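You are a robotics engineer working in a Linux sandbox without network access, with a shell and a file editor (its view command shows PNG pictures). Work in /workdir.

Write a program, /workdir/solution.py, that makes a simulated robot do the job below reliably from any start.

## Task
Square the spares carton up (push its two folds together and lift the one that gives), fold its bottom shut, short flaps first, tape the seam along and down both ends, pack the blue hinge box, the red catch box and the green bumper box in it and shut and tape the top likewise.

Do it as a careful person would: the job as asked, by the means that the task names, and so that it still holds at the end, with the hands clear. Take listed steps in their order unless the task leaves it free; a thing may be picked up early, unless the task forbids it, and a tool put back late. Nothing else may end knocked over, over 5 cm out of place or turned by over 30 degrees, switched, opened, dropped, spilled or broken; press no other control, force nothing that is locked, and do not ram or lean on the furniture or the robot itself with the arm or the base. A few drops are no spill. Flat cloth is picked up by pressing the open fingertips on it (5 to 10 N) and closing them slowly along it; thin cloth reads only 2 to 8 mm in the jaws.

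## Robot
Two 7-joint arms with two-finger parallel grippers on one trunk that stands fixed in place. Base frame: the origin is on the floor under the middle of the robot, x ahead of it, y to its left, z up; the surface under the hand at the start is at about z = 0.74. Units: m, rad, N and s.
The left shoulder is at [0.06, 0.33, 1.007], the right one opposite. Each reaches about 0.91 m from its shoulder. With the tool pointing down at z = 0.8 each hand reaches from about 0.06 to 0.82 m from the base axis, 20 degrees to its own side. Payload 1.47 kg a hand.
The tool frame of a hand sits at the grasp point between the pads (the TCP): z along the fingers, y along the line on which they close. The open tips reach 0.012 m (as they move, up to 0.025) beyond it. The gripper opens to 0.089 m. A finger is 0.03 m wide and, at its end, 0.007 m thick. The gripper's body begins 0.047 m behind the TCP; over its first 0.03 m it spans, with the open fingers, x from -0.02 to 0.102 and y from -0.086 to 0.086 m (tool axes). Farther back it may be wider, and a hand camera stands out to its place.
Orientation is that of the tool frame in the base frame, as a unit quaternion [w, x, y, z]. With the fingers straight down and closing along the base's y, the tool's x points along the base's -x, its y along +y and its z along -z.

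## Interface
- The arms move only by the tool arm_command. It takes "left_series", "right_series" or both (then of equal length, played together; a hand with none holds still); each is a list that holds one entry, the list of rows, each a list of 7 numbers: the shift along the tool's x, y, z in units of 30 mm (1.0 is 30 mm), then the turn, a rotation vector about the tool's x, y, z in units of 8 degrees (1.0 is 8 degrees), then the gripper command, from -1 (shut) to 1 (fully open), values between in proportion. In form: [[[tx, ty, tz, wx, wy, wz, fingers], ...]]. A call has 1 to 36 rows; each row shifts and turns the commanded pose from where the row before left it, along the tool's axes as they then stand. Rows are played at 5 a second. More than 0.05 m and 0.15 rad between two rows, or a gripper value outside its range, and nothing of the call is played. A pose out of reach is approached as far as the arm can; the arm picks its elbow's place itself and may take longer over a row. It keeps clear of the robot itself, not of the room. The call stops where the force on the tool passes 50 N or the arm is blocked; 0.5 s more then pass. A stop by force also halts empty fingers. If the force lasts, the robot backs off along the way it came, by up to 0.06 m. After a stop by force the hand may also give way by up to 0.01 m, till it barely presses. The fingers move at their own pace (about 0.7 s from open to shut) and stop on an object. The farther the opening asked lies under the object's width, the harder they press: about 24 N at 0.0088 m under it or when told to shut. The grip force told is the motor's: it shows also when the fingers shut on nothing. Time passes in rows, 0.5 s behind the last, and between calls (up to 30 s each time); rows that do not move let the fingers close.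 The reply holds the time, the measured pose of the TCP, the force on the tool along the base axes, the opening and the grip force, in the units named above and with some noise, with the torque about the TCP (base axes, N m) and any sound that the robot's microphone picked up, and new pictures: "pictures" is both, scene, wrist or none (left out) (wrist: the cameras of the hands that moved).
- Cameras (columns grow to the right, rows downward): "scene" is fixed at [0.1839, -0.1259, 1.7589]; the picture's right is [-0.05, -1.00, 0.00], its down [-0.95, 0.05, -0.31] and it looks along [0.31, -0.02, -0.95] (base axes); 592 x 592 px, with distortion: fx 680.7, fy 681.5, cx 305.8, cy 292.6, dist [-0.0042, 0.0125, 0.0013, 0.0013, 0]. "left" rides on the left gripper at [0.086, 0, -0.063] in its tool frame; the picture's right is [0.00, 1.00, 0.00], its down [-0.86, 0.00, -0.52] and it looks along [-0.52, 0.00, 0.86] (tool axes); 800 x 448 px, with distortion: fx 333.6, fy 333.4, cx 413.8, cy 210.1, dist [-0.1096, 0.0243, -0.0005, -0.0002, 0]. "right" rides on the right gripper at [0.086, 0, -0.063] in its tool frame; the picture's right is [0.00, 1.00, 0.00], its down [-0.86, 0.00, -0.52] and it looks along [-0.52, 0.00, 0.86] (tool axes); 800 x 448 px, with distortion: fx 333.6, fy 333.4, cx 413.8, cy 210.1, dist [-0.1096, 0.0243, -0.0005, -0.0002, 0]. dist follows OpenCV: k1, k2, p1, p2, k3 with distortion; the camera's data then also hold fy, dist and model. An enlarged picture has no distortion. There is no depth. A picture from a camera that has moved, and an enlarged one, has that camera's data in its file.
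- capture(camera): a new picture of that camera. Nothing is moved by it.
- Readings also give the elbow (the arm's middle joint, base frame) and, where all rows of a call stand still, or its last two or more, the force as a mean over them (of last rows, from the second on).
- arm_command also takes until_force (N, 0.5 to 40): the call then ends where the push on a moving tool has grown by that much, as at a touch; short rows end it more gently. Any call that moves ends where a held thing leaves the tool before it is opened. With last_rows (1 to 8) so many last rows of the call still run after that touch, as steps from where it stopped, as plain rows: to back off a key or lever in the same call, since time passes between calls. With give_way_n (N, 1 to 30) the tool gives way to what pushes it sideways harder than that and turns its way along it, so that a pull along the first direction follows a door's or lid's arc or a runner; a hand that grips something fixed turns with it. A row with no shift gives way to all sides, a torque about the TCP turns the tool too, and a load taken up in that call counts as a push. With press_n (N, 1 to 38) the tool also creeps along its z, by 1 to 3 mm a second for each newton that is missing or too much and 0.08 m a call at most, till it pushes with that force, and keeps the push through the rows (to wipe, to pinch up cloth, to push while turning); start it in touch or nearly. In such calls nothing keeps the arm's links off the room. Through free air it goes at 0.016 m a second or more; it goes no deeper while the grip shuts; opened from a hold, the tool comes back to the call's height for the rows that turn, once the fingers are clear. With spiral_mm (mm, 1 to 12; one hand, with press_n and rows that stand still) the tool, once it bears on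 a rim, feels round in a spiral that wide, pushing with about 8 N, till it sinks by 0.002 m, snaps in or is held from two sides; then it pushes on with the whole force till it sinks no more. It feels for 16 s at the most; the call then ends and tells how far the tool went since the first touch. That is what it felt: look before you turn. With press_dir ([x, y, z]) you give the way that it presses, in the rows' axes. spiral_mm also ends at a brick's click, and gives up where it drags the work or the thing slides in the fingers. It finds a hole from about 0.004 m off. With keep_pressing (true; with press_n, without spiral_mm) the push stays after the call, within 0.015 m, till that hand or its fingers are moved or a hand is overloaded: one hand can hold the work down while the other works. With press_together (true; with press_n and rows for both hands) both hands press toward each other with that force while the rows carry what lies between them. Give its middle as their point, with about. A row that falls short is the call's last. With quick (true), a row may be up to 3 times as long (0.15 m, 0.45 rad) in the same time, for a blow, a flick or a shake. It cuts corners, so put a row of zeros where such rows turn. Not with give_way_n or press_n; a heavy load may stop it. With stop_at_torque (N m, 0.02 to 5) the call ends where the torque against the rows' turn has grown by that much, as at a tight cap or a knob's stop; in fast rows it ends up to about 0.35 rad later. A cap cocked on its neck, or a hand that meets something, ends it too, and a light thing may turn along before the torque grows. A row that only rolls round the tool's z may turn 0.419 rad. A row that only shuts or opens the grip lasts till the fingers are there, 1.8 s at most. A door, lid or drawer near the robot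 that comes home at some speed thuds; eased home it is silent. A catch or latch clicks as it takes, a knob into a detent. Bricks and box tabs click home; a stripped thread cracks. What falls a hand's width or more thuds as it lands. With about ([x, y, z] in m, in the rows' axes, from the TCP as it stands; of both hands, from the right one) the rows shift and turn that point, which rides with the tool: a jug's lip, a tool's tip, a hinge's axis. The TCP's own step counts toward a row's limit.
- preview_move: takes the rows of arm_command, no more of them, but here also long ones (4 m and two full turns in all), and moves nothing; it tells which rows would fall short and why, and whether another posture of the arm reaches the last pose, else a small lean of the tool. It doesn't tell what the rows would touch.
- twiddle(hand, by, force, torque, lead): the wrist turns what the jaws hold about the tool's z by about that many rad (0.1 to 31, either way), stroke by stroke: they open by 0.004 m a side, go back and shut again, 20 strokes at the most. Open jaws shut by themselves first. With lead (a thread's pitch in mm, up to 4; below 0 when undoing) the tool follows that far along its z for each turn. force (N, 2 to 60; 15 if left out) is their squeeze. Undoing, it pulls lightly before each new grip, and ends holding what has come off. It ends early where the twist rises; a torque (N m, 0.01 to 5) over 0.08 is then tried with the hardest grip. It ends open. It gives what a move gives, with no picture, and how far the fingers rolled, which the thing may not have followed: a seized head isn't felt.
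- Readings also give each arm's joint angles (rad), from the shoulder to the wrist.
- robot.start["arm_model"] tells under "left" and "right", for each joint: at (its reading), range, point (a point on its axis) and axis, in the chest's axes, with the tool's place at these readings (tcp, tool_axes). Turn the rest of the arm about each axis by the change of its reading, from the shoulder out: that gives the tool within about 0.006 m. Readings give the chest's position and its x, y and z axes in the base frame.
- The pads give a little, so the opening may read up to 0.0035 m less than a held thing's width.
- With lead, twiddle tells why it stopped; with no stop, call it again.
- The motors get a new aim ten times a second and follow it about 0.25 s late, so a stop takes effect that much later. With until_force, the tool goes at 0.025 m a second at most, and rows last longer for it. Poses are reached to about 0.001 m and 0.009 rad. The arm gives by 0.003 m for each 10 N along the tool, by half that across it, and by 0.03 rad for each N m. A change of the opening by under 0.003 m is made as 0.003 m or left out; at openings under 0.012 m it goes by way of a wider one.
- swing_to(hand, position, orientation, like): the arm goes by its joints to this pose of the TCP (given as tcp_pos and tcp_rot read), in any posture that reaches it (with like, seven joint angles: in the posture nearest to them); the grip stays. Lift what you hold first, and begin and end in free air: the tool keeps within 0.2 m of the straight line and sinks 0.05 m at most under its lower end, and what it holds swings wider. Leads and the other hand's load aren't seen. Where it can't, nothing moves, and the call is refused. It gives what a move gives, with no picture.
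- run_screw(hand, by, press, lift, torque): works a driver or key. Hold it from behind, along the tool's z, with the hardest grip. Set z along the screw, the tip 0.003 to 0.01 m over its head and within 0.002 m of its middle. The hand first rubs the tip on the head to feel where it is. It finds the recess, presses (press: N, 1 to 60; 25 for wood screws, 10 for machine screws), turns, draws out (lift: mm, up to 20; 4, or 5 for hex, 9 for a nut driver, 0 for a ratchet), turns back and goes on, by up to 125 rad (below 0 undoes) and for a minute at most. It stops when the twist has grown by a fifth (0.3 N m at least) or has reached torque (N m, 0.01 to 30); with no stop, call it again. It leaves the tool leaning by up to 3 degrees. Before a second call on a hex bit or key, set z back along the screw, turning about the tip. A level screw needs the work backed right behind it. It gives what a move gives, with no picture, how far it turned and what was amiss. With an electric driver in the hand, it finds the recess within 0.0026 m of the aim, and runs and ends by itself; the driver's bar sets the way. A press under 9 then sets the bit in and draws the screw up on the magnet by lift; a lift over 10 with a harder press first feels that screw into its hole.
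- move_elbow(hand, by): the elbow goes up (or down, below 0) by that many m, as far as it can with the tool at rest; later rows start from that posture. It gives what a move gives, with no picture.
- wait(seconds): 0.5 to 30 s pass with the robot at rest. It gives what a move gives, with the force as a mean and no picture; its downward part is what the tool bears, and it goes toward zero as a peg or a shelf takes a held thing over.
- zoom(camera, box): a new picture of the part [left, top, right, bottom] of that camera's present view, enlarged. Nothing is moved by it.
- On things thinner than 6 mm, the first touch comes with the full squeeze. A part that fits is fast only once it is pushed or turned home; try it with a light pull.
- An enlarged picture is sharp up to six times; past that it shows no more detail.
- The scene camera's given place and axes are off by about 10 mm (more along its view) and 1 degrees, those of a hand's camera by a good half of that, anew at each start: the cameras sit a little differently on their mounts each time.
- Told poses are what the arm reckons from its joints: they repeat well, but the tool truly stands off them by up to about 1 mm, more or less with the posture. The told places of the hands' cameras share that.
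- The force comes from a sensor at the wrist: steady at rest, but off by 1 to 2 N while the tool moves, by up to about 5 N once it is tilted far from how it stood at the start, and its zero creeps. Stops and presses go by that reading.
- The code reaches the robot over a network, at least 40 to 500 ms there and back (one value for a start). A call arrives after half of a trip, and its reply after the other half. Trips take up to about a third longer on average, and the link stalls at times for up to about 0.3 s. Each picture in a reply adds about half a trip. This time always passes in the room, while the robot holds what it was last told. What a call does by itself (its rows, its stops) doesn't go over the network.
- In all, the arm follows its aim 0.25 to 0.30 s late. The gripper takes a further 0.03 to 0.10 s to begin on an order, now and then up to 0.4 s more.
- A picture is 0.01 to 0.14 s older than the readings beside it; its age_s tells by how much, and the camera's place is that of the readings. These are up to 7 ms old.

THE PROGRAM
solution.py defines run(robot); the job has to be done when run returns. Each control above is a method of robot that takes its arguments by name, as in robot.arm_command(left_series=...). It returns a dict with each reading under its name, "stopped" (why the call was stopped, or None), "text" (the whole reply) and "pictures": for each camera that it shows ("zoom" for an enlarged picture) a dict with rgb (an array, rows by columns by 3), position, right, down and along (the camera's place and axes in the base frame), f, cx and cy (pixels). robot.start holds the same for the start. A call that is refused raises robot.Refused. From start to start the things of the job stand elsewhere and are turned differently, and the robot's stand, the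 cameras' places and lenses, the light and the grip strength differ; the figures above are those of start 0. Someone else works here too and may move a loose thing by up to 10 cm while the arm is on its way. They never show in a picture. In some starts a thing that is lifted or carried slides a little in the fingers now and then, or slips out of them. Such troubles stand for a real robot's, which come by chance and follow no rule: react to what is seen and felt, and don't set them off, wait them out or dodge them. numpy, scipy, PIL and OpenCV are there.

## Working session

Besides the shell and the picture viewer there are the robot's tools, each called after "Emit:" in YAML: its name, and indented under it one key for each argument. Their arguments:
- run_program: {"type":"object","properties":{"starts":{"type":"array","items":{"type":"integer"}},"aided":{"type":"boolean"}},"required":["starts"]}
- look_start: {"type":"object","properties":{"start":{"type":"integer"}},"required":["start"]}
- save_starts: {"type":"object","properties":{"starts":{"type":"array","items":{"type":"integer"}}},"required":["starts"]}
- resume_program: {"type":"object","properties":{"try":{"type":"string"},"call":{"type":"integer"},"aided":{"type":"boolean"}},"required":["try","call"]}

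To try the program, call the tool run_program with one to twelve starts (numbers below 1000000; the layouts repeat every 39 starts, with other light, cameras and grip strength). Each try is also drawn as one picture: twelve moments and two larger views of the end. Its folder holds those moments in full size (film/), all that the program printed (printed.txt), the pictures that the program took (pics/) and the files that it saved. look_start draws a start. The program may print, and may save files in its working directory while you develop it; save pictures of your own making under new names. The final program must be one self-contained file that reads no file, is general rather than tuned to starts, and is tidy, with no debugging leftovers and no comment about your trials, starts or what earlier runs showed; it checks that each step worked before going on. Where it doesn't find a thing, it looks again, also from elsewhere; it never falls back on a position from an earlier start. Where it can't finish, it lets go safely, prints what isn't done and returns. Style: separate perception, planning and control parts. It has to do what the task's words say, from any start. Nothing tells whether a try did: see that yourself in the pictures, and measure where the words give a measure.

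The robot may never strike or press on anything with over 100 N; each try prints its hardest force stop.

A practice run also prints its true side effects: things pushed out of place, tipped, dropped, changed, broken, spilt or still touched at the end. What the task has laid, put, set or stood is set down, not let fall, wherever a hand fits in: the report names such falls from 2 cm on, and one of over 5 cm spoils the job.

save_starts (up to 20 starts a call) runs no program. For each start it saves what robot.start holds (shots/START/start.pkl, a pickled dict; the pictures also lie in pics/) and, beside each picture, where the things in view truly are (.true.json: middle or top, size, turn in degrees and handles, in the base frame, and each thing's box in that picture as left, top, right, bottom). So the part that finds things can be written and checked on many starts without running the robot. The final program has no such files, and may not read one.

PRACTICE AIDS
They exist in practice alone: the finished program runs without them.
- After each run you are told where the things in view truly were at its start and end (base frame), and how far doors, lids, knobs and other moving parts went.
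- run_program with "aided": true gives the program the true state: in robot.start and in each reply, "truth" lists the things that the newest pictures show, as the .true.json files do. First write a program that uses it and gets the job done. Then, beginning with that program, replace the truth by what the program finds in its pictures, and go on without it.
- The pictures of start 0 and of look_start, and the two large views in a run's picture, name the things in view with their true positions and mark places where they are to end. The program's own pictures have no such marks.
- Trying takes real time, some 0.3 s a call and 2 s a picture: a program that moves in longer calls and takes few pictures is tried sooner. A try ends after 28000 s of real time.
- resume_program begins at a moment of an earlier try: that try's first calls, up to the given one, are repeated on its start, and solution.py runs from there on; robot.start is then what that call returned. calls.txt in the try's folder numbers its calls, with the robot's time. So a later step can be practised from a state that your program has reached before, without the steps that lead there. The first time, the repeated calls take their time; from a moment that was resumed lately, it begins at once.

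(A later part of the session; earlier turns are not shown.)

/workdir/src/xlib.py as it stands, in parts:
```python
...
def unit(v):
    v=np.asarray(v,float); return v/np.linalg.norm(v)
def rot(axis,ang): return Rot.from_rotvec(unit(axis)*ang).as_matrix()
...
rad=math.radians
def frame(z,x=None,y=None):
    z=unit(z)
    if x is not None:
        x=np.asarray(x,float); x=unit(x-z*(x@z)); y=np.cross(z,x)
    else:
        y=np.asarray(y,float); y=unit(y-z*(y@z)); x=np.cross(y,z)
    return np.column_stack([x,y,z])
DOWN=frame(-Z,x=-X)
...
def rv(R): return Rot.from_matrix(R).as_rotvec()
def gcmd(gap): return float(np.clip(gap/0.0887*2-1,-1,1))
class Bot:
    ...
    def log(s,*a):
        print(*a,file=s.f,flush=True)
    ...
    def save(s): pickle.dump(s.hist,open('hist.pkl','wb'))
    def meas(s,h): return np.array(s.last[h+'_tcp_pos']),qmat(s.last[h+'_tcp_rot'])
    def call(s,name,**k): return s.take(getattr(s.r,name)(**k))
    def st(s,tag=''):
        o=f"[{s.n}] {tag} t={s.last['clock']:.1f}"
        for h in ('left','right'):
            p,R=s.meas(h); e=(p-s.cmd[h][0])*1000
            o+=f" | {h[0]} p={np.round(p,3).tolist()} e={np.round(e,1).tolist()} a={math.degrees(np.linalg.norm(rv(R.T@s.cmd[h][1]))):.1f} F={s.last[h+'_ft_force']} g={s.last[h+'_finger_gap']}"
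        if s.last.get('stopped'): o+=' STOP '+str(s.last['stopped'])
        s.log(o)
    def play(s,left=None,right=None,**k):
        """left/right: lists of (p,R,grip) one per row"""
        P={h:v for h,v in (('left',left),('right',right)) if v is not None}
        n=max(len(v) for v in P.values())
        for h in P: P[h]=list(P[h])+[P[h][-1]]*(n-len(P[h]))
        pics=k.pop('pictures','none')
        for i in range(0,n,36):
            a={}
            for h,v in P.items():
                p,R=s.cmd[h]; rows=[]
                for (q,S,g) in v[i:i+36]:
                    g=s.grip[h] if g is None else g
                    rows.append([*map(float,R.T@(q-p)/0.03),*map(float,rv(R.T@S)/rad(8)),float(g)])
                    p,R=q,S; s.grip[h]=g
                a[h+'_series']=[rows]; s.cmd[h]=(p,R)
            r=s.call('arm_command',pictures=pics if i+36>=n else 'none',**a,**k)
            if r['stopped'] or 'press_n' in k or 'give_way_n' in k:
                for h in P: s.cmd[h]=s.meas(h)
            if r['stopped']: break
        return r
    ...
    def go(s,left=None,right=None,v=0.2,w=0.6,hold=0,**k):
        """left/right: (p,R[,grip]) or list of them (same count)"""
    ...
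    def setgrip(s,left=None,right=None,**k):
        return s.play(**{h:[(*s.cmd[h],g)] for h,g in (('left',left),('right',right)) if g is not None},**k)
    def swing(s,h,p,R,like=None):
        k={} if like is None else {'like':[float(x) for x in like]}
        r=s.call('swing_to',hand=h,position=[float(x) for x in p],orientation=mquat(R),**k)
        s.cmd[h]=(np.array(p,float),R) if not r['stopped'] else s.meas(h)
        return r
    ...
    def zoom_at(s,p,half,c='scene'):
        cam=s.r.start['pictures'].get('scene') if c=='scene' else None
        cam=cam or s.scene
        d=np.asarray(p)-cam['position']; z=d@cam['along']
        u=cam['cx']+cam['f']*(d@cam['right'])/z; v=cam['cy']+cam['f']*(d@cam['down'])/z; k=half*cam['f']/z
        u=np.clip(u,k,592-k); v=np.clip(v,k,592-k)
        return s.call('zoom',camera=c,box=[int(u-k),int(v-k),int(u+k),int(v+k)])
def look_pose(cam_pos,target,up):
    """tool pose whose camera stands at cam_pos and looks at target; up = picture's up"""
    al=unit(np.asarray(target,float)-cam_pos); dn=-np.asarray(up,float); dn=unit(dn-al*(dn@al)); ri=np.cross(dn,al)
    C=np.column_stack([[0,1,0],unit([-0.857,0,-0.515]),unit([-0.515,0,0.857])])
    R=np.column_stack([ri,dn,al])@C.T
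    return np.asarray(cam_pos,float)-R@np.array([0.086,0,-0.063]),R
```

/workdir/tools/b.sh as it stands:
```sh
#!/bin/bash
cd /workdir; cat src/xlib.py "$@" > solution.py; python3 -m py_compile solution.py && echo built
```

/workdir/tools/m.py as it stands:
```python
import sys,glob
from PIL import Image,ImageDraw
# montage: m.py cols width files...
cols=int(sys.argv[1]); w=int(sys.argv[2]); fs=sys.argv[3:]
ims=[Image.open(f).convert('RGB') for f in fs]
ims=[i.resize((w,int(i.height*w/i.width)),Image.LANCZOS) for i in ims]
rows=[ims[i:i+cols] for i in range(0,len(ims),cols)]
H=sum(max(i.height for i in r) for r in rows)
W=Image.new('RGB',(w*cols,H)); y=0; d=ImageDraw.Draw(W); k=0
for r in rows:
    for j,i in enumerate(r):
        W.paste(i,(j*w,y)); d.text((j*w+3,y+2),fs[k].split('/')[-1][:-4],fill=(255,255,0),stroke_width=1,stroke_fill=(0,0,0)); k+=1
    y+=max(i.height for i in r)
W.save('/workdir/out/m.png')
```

View /workdir/out/m.png

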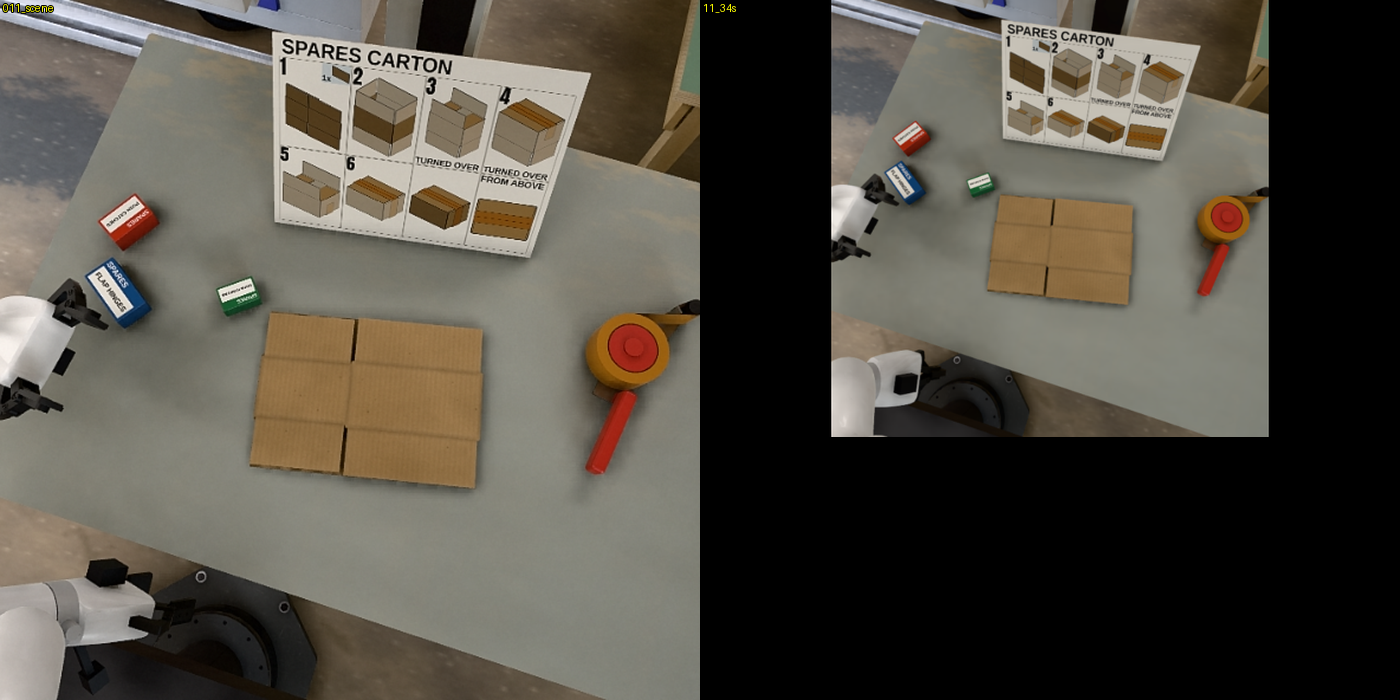

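```bash
cd /workdir; cat > src/xkin.py <<'E'

# ---- kinematics
_P=np.array([[0,0,0],[0,0,0],[0,0,.293],[.0525,0,.293],[-.025,0,.6355],[-.025,0,.6355],[-.101,0,.7325]])
_TCP=np.array([-.101,0,.8823]); _R0=np.diag([-1.,-1,1])
LO=np.array([-3.054,-2.024,-3.054,-0.052,-3.054,-1.658,-3.054]); HI=np.array([3.054,2.059,3.054,3.159,3.054,3.106,3.054])
SH={'left':np.array([.06,.33,1.007]),'right':np.array([.06,-.33,1.007])}
def fk(h,q):
    sg=-1 if h=='left' else 1
    R=np.eye(3); o=SH[h].copy(); prev=np.zeros(3); pts=np.empty((7,3)); ax=np.empty((7,3))
    for i in range(7):
        o=o+R@(_P[i]-prev); prev=_P[i]; pts[i]=o
        if i%2==0:
            c,s=math.cos(q[i]),sg*math.sin(q[i]); ax[i]=sg*R[:,2]; R=R@np.array([[c,-s,0],[s,c,0],[0,0,1]])
        else:
            c,s=math.cos(q[i]),math.sin(q[i]); ax[i]=R[:,1]; R=R@np.array([[c,0,s],[0,1,0],[-s,0,c]])
    return o+R@(_TCP-prev),R@_R0,pts,ax
def logR(R):
    v=np.array([R[2,1]-R[1,2],R[0,2]-R[2,0],R[1,0]-R[0,1]])*.5; s=math.sqrt(v@v); c=(R[0,0]+R[1,1]+R[2,2]-1)/2
    if s<1e-6: return v if c>0 else rv(R)
    return v*(math.atan2(s,c)/s)
def ik(h,p,R,q0,it=60,up=0.0):
    q=np.array(q0,float)
    for k in range(it):
        t,S,pts,ax=fk(h,q)
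        e=np.r_[p-t,0.3*logR(R@S.T)]
        n=math.sqrt(e@e)
        if n<2e-4 and (not up or k>it*0.7): return q,n
        J=np.vstack([np.cross(ax,t-pts).T,0.3*ax.T])
        Ji=J.T@np.linalg.inv(J@J.T+1e-4*np.eye(6))
        dq=Ji@(e*min(1,0.1/n))
        if up and k<it*0.7:
            g=np.zeros(7); g[:3]=np.cross(ax[:3],pts[3]-pts[:3])[:,2]*up
            g+=-2*np.maximum(0,q-(HI-.4))+2*np.maximum(0,LO+.4-q)
            dq+=(np.eye(7)-Ji@J)@g*0.5
        q=np.clip(q+dq*min(1,0.4/max(1e-9,abs(dq).max())),LO,HI)
    return q,n
def best_ik(h,p,R,tries=12,seed=0):
    rs=np.random.RandomState(seed); out=[]
    for i in range(tries):
        q0=np.array([0,.3,0,1.6,0,1.2,0])+rs.uniform(-1,1,7)*[1,.6,1,.5,2.5,1,2.8]
        q,n=ik(h,p,R,q0,80,up=1.0)
        if n<1e-3:
            pts=fk(h,q)[2]; out.append((min(0.5,np.minimum(q-LO,HI-q).min())+pts[3,2]-0.02*abs(q[[0,2,4]]).sum(),q))
    return max(out,key=lambda t:t[0])[1] if out else None
def sw(b,h,p,R):
    p=np.asarray(p,float); q=best_ik(h,p,R)
    try: b.swing(h,p,R,q)
    except b.r.Refused as e: b.log('REFUSED',e)
E
python3 - <<'E'
import re
s=open('/workdir/src/xlib.py').read()
s=s.replace("""            if r['stopped'] or 'press_n' in k or 'give_way_n' in k:
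                for h in P: s.cmd[h]=s.meas(h)
            if r['stopped']: break""","""            odd=[l for l in r['text'].split('\\n') if not l.startswith(('left_','right_','chest','clock','left joints','right joints'))]
            if odd: s.log('   !!',odd)
            short=any('out of reach' in l for l in odd)
            if r['stopped'] or short or 'press_n' in k or 'give_way_n' in k:
                for h in P: s.cmd[h]=s.meas(h)
            if r['stopped'] or short: break""")
open('/workdir/src/xlib.py','w').write(s)
E
sed -i 's#src/xlib.py#src/xlib.py src/xkin.py#' tools/b.sh
cat > exp/e1.py <<'E'
def run(robot):
    b=Bot(robot); b.st('start')
    r=b.go(right=([0.45,-0.45,1.0],rot(Z,rad(30))@DOWN),pictures='wrist'); b.st()
    g=[t for n,t in b.T.items() if 'tape' in n][0]; b.log(g)
    c=np.array(g['centre']); d=rot(Z,rad(g['yaw']))@X; n=np.cross(Z,d)
    for cp,tg,up in ((c+Z*0.25,c,d),(c+d*0.12+Z*0.15,c+d*0.12-n*.02,d),(c+d*0.12+n*0.12+Z*0.13,c+d*0.12-n*.02,Z),(c+d*0.12-n*0.16+Z*0.13,c+d*0.12-n*.02,Z),(c+d*0.24+Z*0.14,c+d*0.12-n*.02,Z),(c-d*0.05+n*0.15+Z*0.14,c-d*0.05,Z)):
        p,R=look_pose(cp,tg,up)
        if p[2]<0.83: 
            k=(0.83-p[2])/unit(cp-tg)[2]; p=p+unit(cp-tg)*k
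        b.go(right=(b.cmd['right'][0]+Z*.1,None))
        sw(b,'right',p+Z*.1,R); b.go(right=(p,R),hold=2); b.st(); 
        b.call('zoom',camera='right',box=[414-200,210-112,414+200,210+112] if tg is not c else [0,0,800,448])
    b.go(right=(b.cmd['right'][0]+Z*.1,None))
    R=rot(Z,rad(180))@DOWN
    sw(b,'right',[0.5,-0.13,1.0],R); b.st()
    p,R=look_pose(np.array([0.5,0.17,1.06]),[0.5,-0.1,1.06],Z)
    sw(b,'left',p,R); b.st()
    z=lambda: b.call('zoom',camera='left',box=[414-300,210-168,414+300,210+168])
    z()
    b.go(right=(None,rot(Z,rad(-90))@DOWN),hold=2); z(); b.st()
    b.setgrip(right=-1); z(); b.st()
    b.go(right=(None,rot(Z,rad(180))@DOWN),hold=2); b.go(right=(None,rot(Z,rad(90))@DOWN),hold=2); z(); b.st()
    for i in range(6):
        b.go(right=(b.cmd['right'][0]+X*0.02,None)); b.st()
    for i in range(3):
        b.go(right=(None,None)); b.st()
    b.save()
E
tools/b.sh exp/e1.py
```

```text
built
```

Emit:
run_program:
  starts: [9]
  aided: true

```text
start 9: the program ran to its end; ended at 68 s after 45 calls; force stops 0; side effects: none; picture: runs/005_start9/film.png
truly, at the start (base frame, m): spares carton middle [0.493, -0.142, 0.742], turned -103.0 degrees; blue hinge box middle [0.655, -0.009, 0.758], turned 171.0 degrees; spares carton inside top [0.449, -0.133, 0.813], turned -103.0 degrees; red catch box middle [0.554, 0.225, 0.759], turned 161.0 degrees; green bumper box middle [0.719, -0.149, 0.754], turned -158.0 degrees; spares carton back top flap middle [0.546, -0.298, 0.751], turned to 0.0 degrees (shut 90.0, open 0.0); spares carton back wall middle [0.462, -0.279, 0.751], turned to 178.0 degrees (shut 90.0, open 0.0); spares carton back bottom flap middle [0.378, -0.26, 0.751], turned to 0.0 degrees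 (shut 90.0, open 0.0); red tape gun middle [0.519, -0.529, 0.769], turned 12.0 degrees; spares carton front top flap middle [0.577, -0.161, 0.742], turned to 0.0 degrees (shut 90.0, open 0.0); spares carton left top flap middle [0.58, -0.131, 0.748], turned to 0.0 degrees (shut 90.0, open 0.0); spares carton left wall middle [0.5, -0.113, 0.748], turned to 2.0 degrees (shut 90.0, open 0.0); spares carton front bottom flap middle [0.409, -0.123, 0.742], turned to 0.0 degrees (shut 90.0, open 0.0); spares carton left bottom flap middle [0.419, -0.095, 0.748], turned to 0.0 degrees (shut 90.0, open 0.0)
truly, at the end (base frame, m): spares carton middle [0.493, -0.142, 0.742], turned -103.0 degrees; blue hinge box middle [0.655, -0.009, 0.758], turned 171.0 degrees; spares carton inside top [0.449, -0.133, 0.813], turned -103.0 degrees; red catch box middle [0.554, 0.225, 0.759], turned 161.0 degrees; green bumper box middle [0.719, -0.149, 0.754], turned -158.0 degrees; spares carton left top flap middle [0.58, -0.131, 0.748], turned to 0.0 degrees (shut 90.0, open 0.0); spares carton front top flap middle [0.577, -0.161, 0.742], turned to 0.0 degrees (shut 90.0, open 0.0); spares carton left wall middle [0.5, -0.113, 0.748], turned to 2.0 degrees (shut 90.0, open 0.0); spares carton back top flap middle [0.546, -0.298, 0.751], turned to 0.0 degrees (shut 90.0, open 0.0); spares carton left bottom flap middle [0.419, -0.095, 0.748], turned to 0.0 degrees (shut 90.0, open 0.0); spares carton back wall middle [0.462, -0.279, 0.751], turned to 178.0 degrees (shut 90.0, open 0.0); leaflet middle [0.906, -0.177, 0.873], turned -90.0 degrees; spares carton front bottom flap middle [0.409, -0.123, 0.742], turned to 0.0 degrees (shut 90.0, open 0.0); spares carton back bottom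 flap middle [0.378, -0.26, 0.751], turned to 0.0 degrees (shut 90.0, open 0.0)
truly, parts that move: spares carton back top flap turns from 90 (shut) to 0 (open) degrees: 0 at the start, 0 to 0 on the way, 0 at the end; spares carton back wall turns from 90 (shut) to 0 (open) degrees: 178 at the start, 178 to 178 on the way, 178 at the end; spares carton back bottom flap turns from 90 (shut) to 0 (open) degrees: 0 at the start, 0 to 0 on the way, 0 at the end; spares carton front top flap turns from 90 (shut) to 0 (open) degrees: 0 at the start, 0 to 0 on the way, 0 at the end; spares carton left top flap turns from 90 (shut) to 0 (open) degrees: 0 at the start, 0 to 0 on the way, 0 at the end; spares carton left wall turns from 90 (shut) to 0 (open) degrees: 2 at the start, 2 to 2 on the way, 2 at the end; spares carton front bottom flap turns from 90 (shut) to 0 (open) degrees: 0 at the start, 0 to 0 on the way, 0 at the end; spares carton left bottom flap turns from 90 (shut) to 0 (open) degrees: 0 at the start, 0 to 0 on the way, 0 at the end
```

```bash
cd /workdir/runs/005_start9; cut -c1-30,100-260 log.txt; ls pics/*zoom.png | tr '\n' ' '; python3 ../../tools/m.py 2 800 $(ls pics/*zoom.png)
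```

```text
[0] start t=0.0 | l p=[0.447, p=[0.506, -0.334, 0.982] e=[0.0, 0.0, 0.0] a=0.0 F=[0.0, 0.0, 0.0] g=0.0888
[1]  t=1.7 | l p=[0.447, 0.1210.45, -0.45, 1.0] e=[0.1, 0.4, 0.4] a=0.6 F=[-0.4, 0.2, -0.1] g=0.0888
{'name': 'red tape gun', 'cent.0, 'tilt': 0, 'foot_top_z': [0.74, 0.798], 'handles': [[0.431, -0.565, 0.769]]}
[4]  t=8.4 | l p=[0.447, 0.121.478, -0.538, 0.921] e=[-0.7, -0.3, 0.1] a=0.2 F=[0.2, 0.0, 0.2] g=0.0888
[8]  t=13.5 | l p=[0.447, 0.12=[0.598, -0.524, 0.83] e=[-0.3, 0.2, -0.2] a=0.1 F=[0.1, -0.1, 0.0] g=0.0888
[12]  t=22.3 | l p=[0.447, 0.1=[0.614, -0.4, 0.83] e=[-0.3, 0.0, 0.3] a=0.2 F=[0.3, 0.1, 0.1] g=0.0888
REFUSED it found no way there;
   !! ['right hand out of reaced; short by 0.01 m and 0.105 rad)']
[15]  t=27.0 | l p=[0.447, 0.1=[0.627, -0.463, 0.905] e=[0.0, 0.0, 0.0] a=0.0 F=[-0.2, 0.0, 0.3] g=0.0888
REFUSED it found no way there;
   !! ['right hand out of reaced; short by 0.033 m and 0.105 rad)']
[18]  t=30.5 | l p=[0.447, 0.1=[0.626, -0.462, 1.002] e=[0.0, 0.0, 0.0] a=0.0 F=[-0.1, 0.3, -0.2] g=0.0888
   !! ['right hand out of reaced; short by 0.035 m and 0.0 rad)']
[22]  t=37.7 | l p=[0.447, 0.1 p=[0.444, -0.416, 0.83] e=[-0.0, 0.0, -0.1] a=0.2 F=[0.0, 0.4, 0.1] g=0.0888
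[25]  t=43.0 | l p=[0.447, 0.1p=[0.501, -0.13, 1.0] e=[0.6, 0.4, -0.1] a=0.1 F=[0.1, 0.1, 0.1] g=0.0888
REFUSED it found no way there;
[25]  t=43.0 | l p=[0.447, 0.1p=[0.501, -0.13, 1.0] e=[0.6, 0.4, -0.1] a=0.1 F=[0.1, 0.1, 0.1] g=0.0888
[28]  t=47.8 | l p=[0.447, 0.1p=[0.5, -0.13, 1.0] e=[0.3, 0.2, -0.4] a=0.2 F=[0.0, 0.0, -0.2] g=0.0888
[30]  t=49.7 | l p=[0.447, 0.1p=[0.5, -0.13, 1.0] e=[0.3, 0.2, -0.4] a=0.2 F=[-0.1, 0.0, -0.1] g=0.0
[33]  t=58.1 | l p=[0.447, 0.1p=[0.5, -0.13, 1.0] e=[0.4, 0.0, 0.3] a=0.3 F=[-0.1, -0.1, -0.1] g=0.0
[34]  t=59.5 | l p=[0.447, 0.1p=[0.52, -0.13, 1.0] e=[-0.3, 0.0, -0.4] a=0.1 F=[0.1, 0.0, 0.0] g=0.0
[35]  t=60.4 | l p=[0.447, 0.1p=[0.54, -0.13, 1.0] e=[0.3, -0.3, 0.4] a=0.1 F=[0.2, -0.3, 0.0] g=0.0
[36]  t=61.4 | l p=[0.447, 0.1p=[0.56, -0.131, 1.0] e=[0.2, -0.6, -0.4] a=0.1 F=[-0.1, -0.1, 0.3] g=0.0
[37]  t=62.4 | l p=[0.447, 0.1p=[0.58, -0.13, 1.0] e=[-0.3, -0.1, 0.3] a=0.1 F=[-0.1, -0.3, 0.0] g=0.0
[38]  t=63.4 | l p=[0.447, 0.1p=[0.6, -0.13, 1.0] e=[-0.0, -0.3, -0.1] a=0.1 F=[0.0, 0.0, 0.2] g=0.0
[39]  t=64.6 | l p=[0.447, 0.1p=[0.62, -0.13, 1.0] e=[0.1, -0.5, -0.5] a=0.1 F=[0.1, 0.0, -0.1] g=0.0
[40]  t=65.6 | l p=[0.447, 0.1p=[0.62, -0.13, 1.0] e=[-0.1, -0.4, -0.2] a=0.2 F=[0.1, 0.0, -0.2] g=0.0
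[41]  t=66.6 | l p=[0.447, 0.1p=[0.62, -0.13, 1.0] e=[-0.1, -0.4, -0.3] a=0.2 F=[0.0, 0.1, -0.1] g=0.0
[42]  t=67.6 | l p=[0.447, 0.1p=[0.62, -0.13, 1.0] e=[-0.1, -0.4, -0.3] a=0.2 F=[0.0, -0.1, -0.2] g=0.0
pics/006_zoom.png pics/011_zoom.png pics/016_zoom.png pics/021_zoom.png pics/025_zoom.png pics/031_zoom.png pics/036_zoom.png pics/038_zoom.png pics/041_zoom.png pics/045_zoom.png 
```

View /workdir/out/m.png

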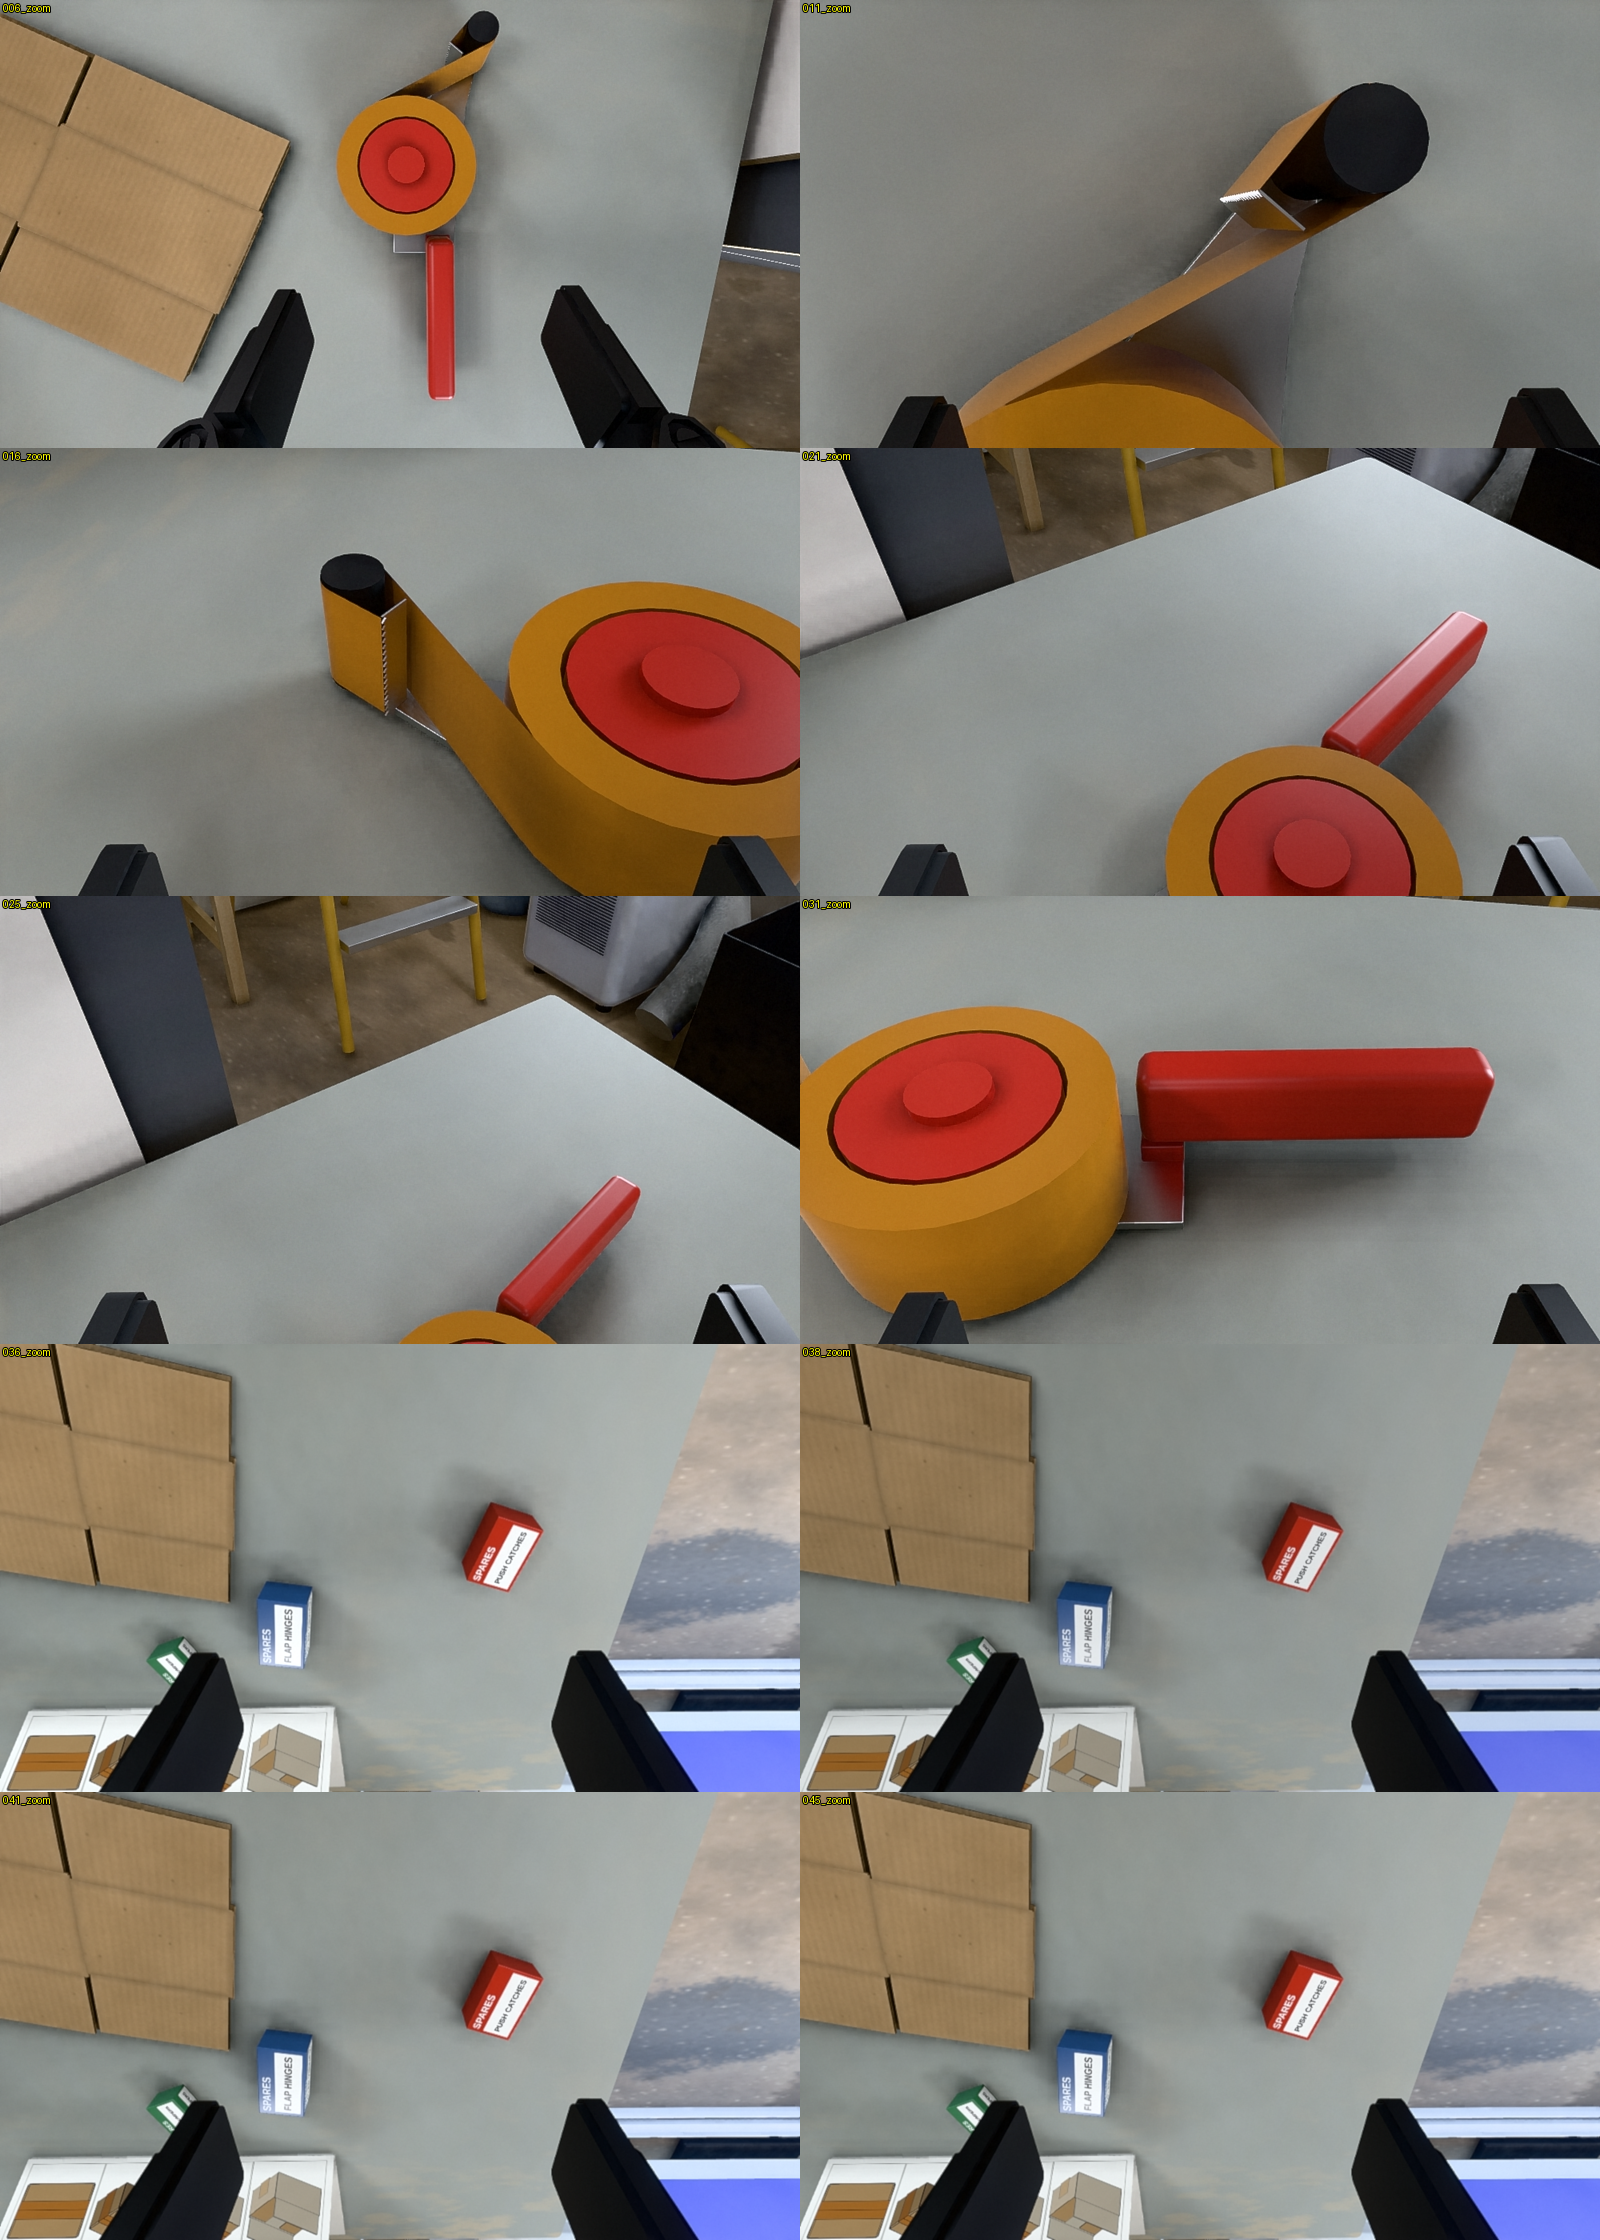

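```bash
cd /workdir; cat > tools/g.py <<'E'
import json,sys,numpy as np
sys.path.insert(0,'/workdir/src')
from xlib import *
np.set_printoptions(precision=4,suppress=True)
def cam(f): return {k:(np.array(v) if isinstance(v,list) else v) for k,v in json.load(open(f)).items()}
def ray(c,u,v): return c['along']+c['right']*(u-c['cx'])/c['f']+c['down']*(v-c['cy'])/c['f']
def hit(c,u,v,z):
    d=ray(c,u,v); return c['position']+d*(z-c['position'][2])/d[2]
def tri(*obs):
    A=np.zeros((3,3)); B=np.zeros(3)
    for c,u,v in obs:
        d=unit(ray(c,u,v)); M=np.eye(3)-np.outer(d,d); A+=M; B+=M@c['position']
    return np.linalg.solve(A,B)
E
python3 - <<'E'
import sys; sys.path.insert(0,'/workdir/tools')
from g import *
d='/workdir/runs/005_start9/pics/'
c6,c11,c16,c31=[cam(d+f'{n:03d}_zoom.json') for n in (6,11,16,31)]
R=rot(Z,rad(12)); G=lambda p:R.T@(p-[0.519,-0.529,0.74])
print('handle',G(np.array([0.431,-0.565,0.769])))
print('roller top',G(tri((c6,483,26),(c11,576,138),(c16,352,572-448))))
print('hub top',G(tri((c6,406,164),(c16,691,677-448),(c31,148,1088-896))))
print('blade tip top',G(tri((c6,451,43),(c11,461,190),(c16,384,617-448))))
print('blade root top',G(tri((c6,463,53),(c11,504,228),(c16,405,600-448))))
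print('blade tip bot',G(tri((c11,421,201),(c16,386,714-448))))
for n,u,v,z in (('roller r',499,26,.795),('roll l',337,165,.795),('roll r',476,165,.795),('roll top',406,95,.795),('roll bot',406,235,.795),('h1',427,237,.785),('h2',452,237,.785),('h3',429,399,.785),('h4',455,399,.785),('pl',394,252,.742),('core',358,165,.795)):
    print(n,G(hit(c6,u,v,z)))
print('roller11',G(hit(c11,524,138,.795)),G(hit(c11,628,138,.795)))
print('handle end top near',G(tri((c6,430,397),(c31,692,1078-896))))
print('handle end bot near',G(tri((c6,429,385),(c31,673,1136-896))))
print('handle front top near',G(tri((c6,429,239),(c31,341,1086-896))))
E
```

```text
handle [-0.0936 -0.0169  0.029 ]
roller top [ 0.1395 -0.0542  0.0511]
hub top [0.0325 0.0088 0.0524]
blade tip top [ 0.1275 -0.029   0.0486]
blade root top [ 0.1194 -0.0385  0.0492]
blade tip bot [ 0.1259 -0.0308 -0.0074]
roller r [ 0.1403 -0.065   0.055 ]
roll l [0.0334 0.0591 0.055 ]
roll r [ 0.0336 -0.0476  0.055 ]
roll top [0.0872 0.0062 0.055 ]
roll bot [-0.0203  0.006   0.055 ]
h1 [-0.0227 -0.0106  0.045 ]
h2 [-0.0227 -0.0306  0.045 ]
h3 [-0.1526 -0.0124  0.045 ]
h4 [-0.1526 -0.0333  0.045 ]
pl [-0.041   0.0187  0.002 ]
core [0.0334 0.043  0.055 ]
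roller11 [ 0.1384 -0.0431  0.055 ] [ 0.1388 -0.067   0.055 ]
handle end top near [-0.1589 -0.0137  0.0355]
handle end bot near [-0.1637 -0.0146  0.0053]
handle front top near [-0.0267 -0.0131  0.0324]
```

```bash
cd /workdir; cat >> src/xkin.py <<'E'
def angles(b):
    o=''
    for t in b.last.get('truth') or []:
        n=t['name'].replace('spares carton','').strip()
        if 'now' in t: o+=f" {''.join(w[:2] if i==0 else w[0] for i,w in enumerate(n.split()))}={t['now']:.0f}"
        elif n=='': o+=f" C{t['centre']} y{t['yaw']} t{t['tilt']}"
    b.log('      ',o)
def snap(b,c,half=0.25):
    b.zoom_at(c,half); angles(b)
def lean(d,t):
    """tool pointing down, camera on the side -d, tip leading towards d by tilt t"""
    return frame(-Z*math.cos(t)+d*math.sin(t),x=-d)
E
cat > exp/e2.py <<'E'
def run(robot):
    b=Bot(robot); b.st('start')
    c=b.T['spares carton']; ex=rot(Z,rad(c['yaw']))@X; ey=np.cross(Z,ex); o=np.array(c['centre']); o[2]=0.74
    g=gcmd(0.05); tip=0.022
    def pose(d,x,z,t=0):   # the fingers' tip edge on side d stands at x,z
        R=lean(d,t); return (o+ex*x+Z*z-R@np.array([-0.015,0,tip]),R,g)
    L=lambda x,z,t=0:pose(ex,x,z,t); Rr=lambda x,z,t=0:pose(-ex,x,z,t)
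    b.go(left=L(-0.12,0.15),right=Rr(0.26,0.15)); b.st()
    b.go(left=L(-0.12,0.015),right=Rr(0.26,0.015),hold=2); b.st()
    b.go(left=L(-0.12,-0.01),until_force=3,v=0.02); b.st()
    b.go(right=Rr(0.26,-0.01),until_force=3,v=0.02); b.st()
    b.go(left=(b.cmd['left'][0]+Z*.002,None),right=(b.cmd['right'][0]+Z*.002,None),hold=2); b.st()
    b.go(left=L(-0.101,0.002),right=Rr(0.243,0.002),v=0.03,hold=2); b.st()
    snap(b,o+ex*.07)
    for x in (0.241,0.239,0.237,0.235,0.233):
        b.go(right=Rr(x,0.002),hold=2); b.st(x)
        if abs(b.last['right_ft_force'][1])>12: break
    snap(b,o+ex*.07)
    r=x-0.1
    for a in (3,6,10,20,30,45,60,75,90):
        a=rad(a); rr=r+(0.14-r)*min(1,a/rad(30))
        b.go(right=Rr(0.1+rr*math.cos(a),0.002+(rr-0.01)*math.sin(a)),v=0.05,hold=2); b.st(round(math.degrees(a)))
        if a>rad(9): snap(b,o+ex*.07+Z*.05)
    b.go(right=Rr(0.2,0.13),left=L(-0.13,0.002),v=0.05,hold=2); b.st()
    snap(b,o+ex*.07+Z*.05)
    b.call('wait',seconds=10)
    snap(b,o+ex*.07+Z*.05)
    b.save()
E
tools/b.sh exp/e2.py
cat > tools/l.sh <<'E'
#!/bin/bash
# show log + montage of newest run
d=$(ls -dt /workdir/runs/*/ | head -1); cd $d; echo $d
sed -E 's/ p=\[[^]]*\]//g; s/, /,/g' log.txt | cut -c1-${W:-220}; tail -5 printed.txt | cut -c1-300
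python3 /workdir/tools/m.py ${1:-4} ${2:-400} $(ls pics/*zoom.png)
E
chmod +x tools/l.sh
```

```text
built
```

Emit:
run_program:
  starts: [1]
  aided: true

```text
start 1: the program ran to its end; ended at 43 s after 34 calls; force stops 0; side effects: none; picture: runs/006_start1/film.png
truly, at the start (base frame, m): spares carton middle [0.59, -0.112, 0.742], turned -78.0 degrees; blue hinge box middle [0.642, 0.242, 0.758], turned -125.0 degrees; spares carton inside top [0.546, -0.121, 0.813], turned -78.0 degrees; red catch box middle [0.759, 0.272, 0.759], turned 149.0 degrees; green bumper box middle [0.694, 0.061, 0.754], turned 129.0 degrees; spares carton back bottom flap middle [0.534, -0.267, 0.751], turned to 0.0 degrees (shut 90.0, open 0.0); spares carton front bottom flap middle [0.505, -0.13, 0.742], turned to 0.0 degrees (shut 90.0, open 0.0); spares carton left bottom flap middle [0.503, -0.099, 0.748], turned to 0.0 degrees (shut 90.0, open 0.0); spares carton back wall middle [0.618, -0.249, 0.751], turned to 178.0 degrees (shut 90.0, open 0.0); spares carton left wall middle [0.584, -0.083, 0.748], turned to 2.0 degrees (shut 90.0, open 0.0); spares carton left top flap middle [0.664, -0.066, 0.748], turned to 0.0 degrees (shut 90.0, open 0.0); spares carton back top flap middle [0.703, -0.231, 0.751], turned to 0.0 degrees (shut 90.0, open 0.0); spares carton front top flap middle [0.674, -0.094, 0.742], turned to 0.0 degrees (shut 90.0, open 0.0)
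truly, at the end (base frame, m): spares carton middle [0.59, -0.112, 0.742], turned -78.0 degrees; blue hinge box middle [0.642, 0.242, 0.758], turned -125.0 degrees; spares carton inside top [0.546, -0.121, 0.813], turned -78.0 degrees; red catch box middle [0.759, 0.272, 0.759], turned 149.0 degrees; green bumper box middle [0.694, 0.061, 0.754], turned 129.0 degrees; spares carton left wall middle [0.584, -0.083, 0.748], turned to 2.0 degrees (shut 90.0, open 0.0); spares carton left bottom flap middle [0.503, -0.099, 0.748], turned to 0.0 degrees (shut 90.0, open 0.0); spares carton left top flap middle [0.664, -0.066, 0.748], turned to 0.0 degrees (shut 90.0, open 0.0); spares carton front bottom flap middle [0.505, -0.13, 0.742], turned to 0.0 degrees (shut 90.0, open 0.0); spares carton front top flap middle [0.674, -0.094, 0.742], turned to 0.0 degrees (shut 90.0, open 0.0); spares carton back bottom flap middle [0.534, -0.267, 0.751], turned to 0.0 degrees (shut 90.0, open 0.0); spares carton back wall middle [0.618, -0.249, 0.751], turned to 178.0 degrees (shut 90.0, open 0.0); spares carton back top flap middle [0.703, -0.231, 0.751], turned to 0.0 degrees (shut 90.0, open 0.0); red tape gun middle [0.744, -0.538, 0.769], turned -11.0 degrees; leaflet middle [0.963, -0.141, 0.873], turned -81.0 degrees
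truly, parts that move: spares carton back bottom flap turns from 90 (shut) to 0 (open) degrees: 0 at the start, 0 to 0 on the way, 0 at the end; spares carton front bottom flap turns from 90 (shut) to 0 (open) degrees: 0 at the start, 0 to 0 on the way, 0 at the end; spares carton left bottom flap turns from 90 (shut) to 0 (open) degrees: 0 at the start, 0 to 0 on the way, 0 at the end; spares carton back wall turns from 90 (shut) to 0 (open) degrees: 178 at the start, 178 to 178 on the way, 178 at the end; spares carton left wall turns from 90 (shut) to 0 (open) degrees: 2 at the start, 2 to 2 on the way, 2 at the end; spares carton left top flap turns from 90 (shut) to 0 (open) degrees: 0 at the start, 0 to 0 on the way, 0 at the end; spares carton back top flap turns from 90 (shut) to 0 (open) degrees: 0 at the start, 0 to 0 on the way, 0 at the end; spares carton front top flap turns from 90 (shut) to 0 (open) degrees: 0 at the start, 0 to 0 on the way, 0 at the end
```

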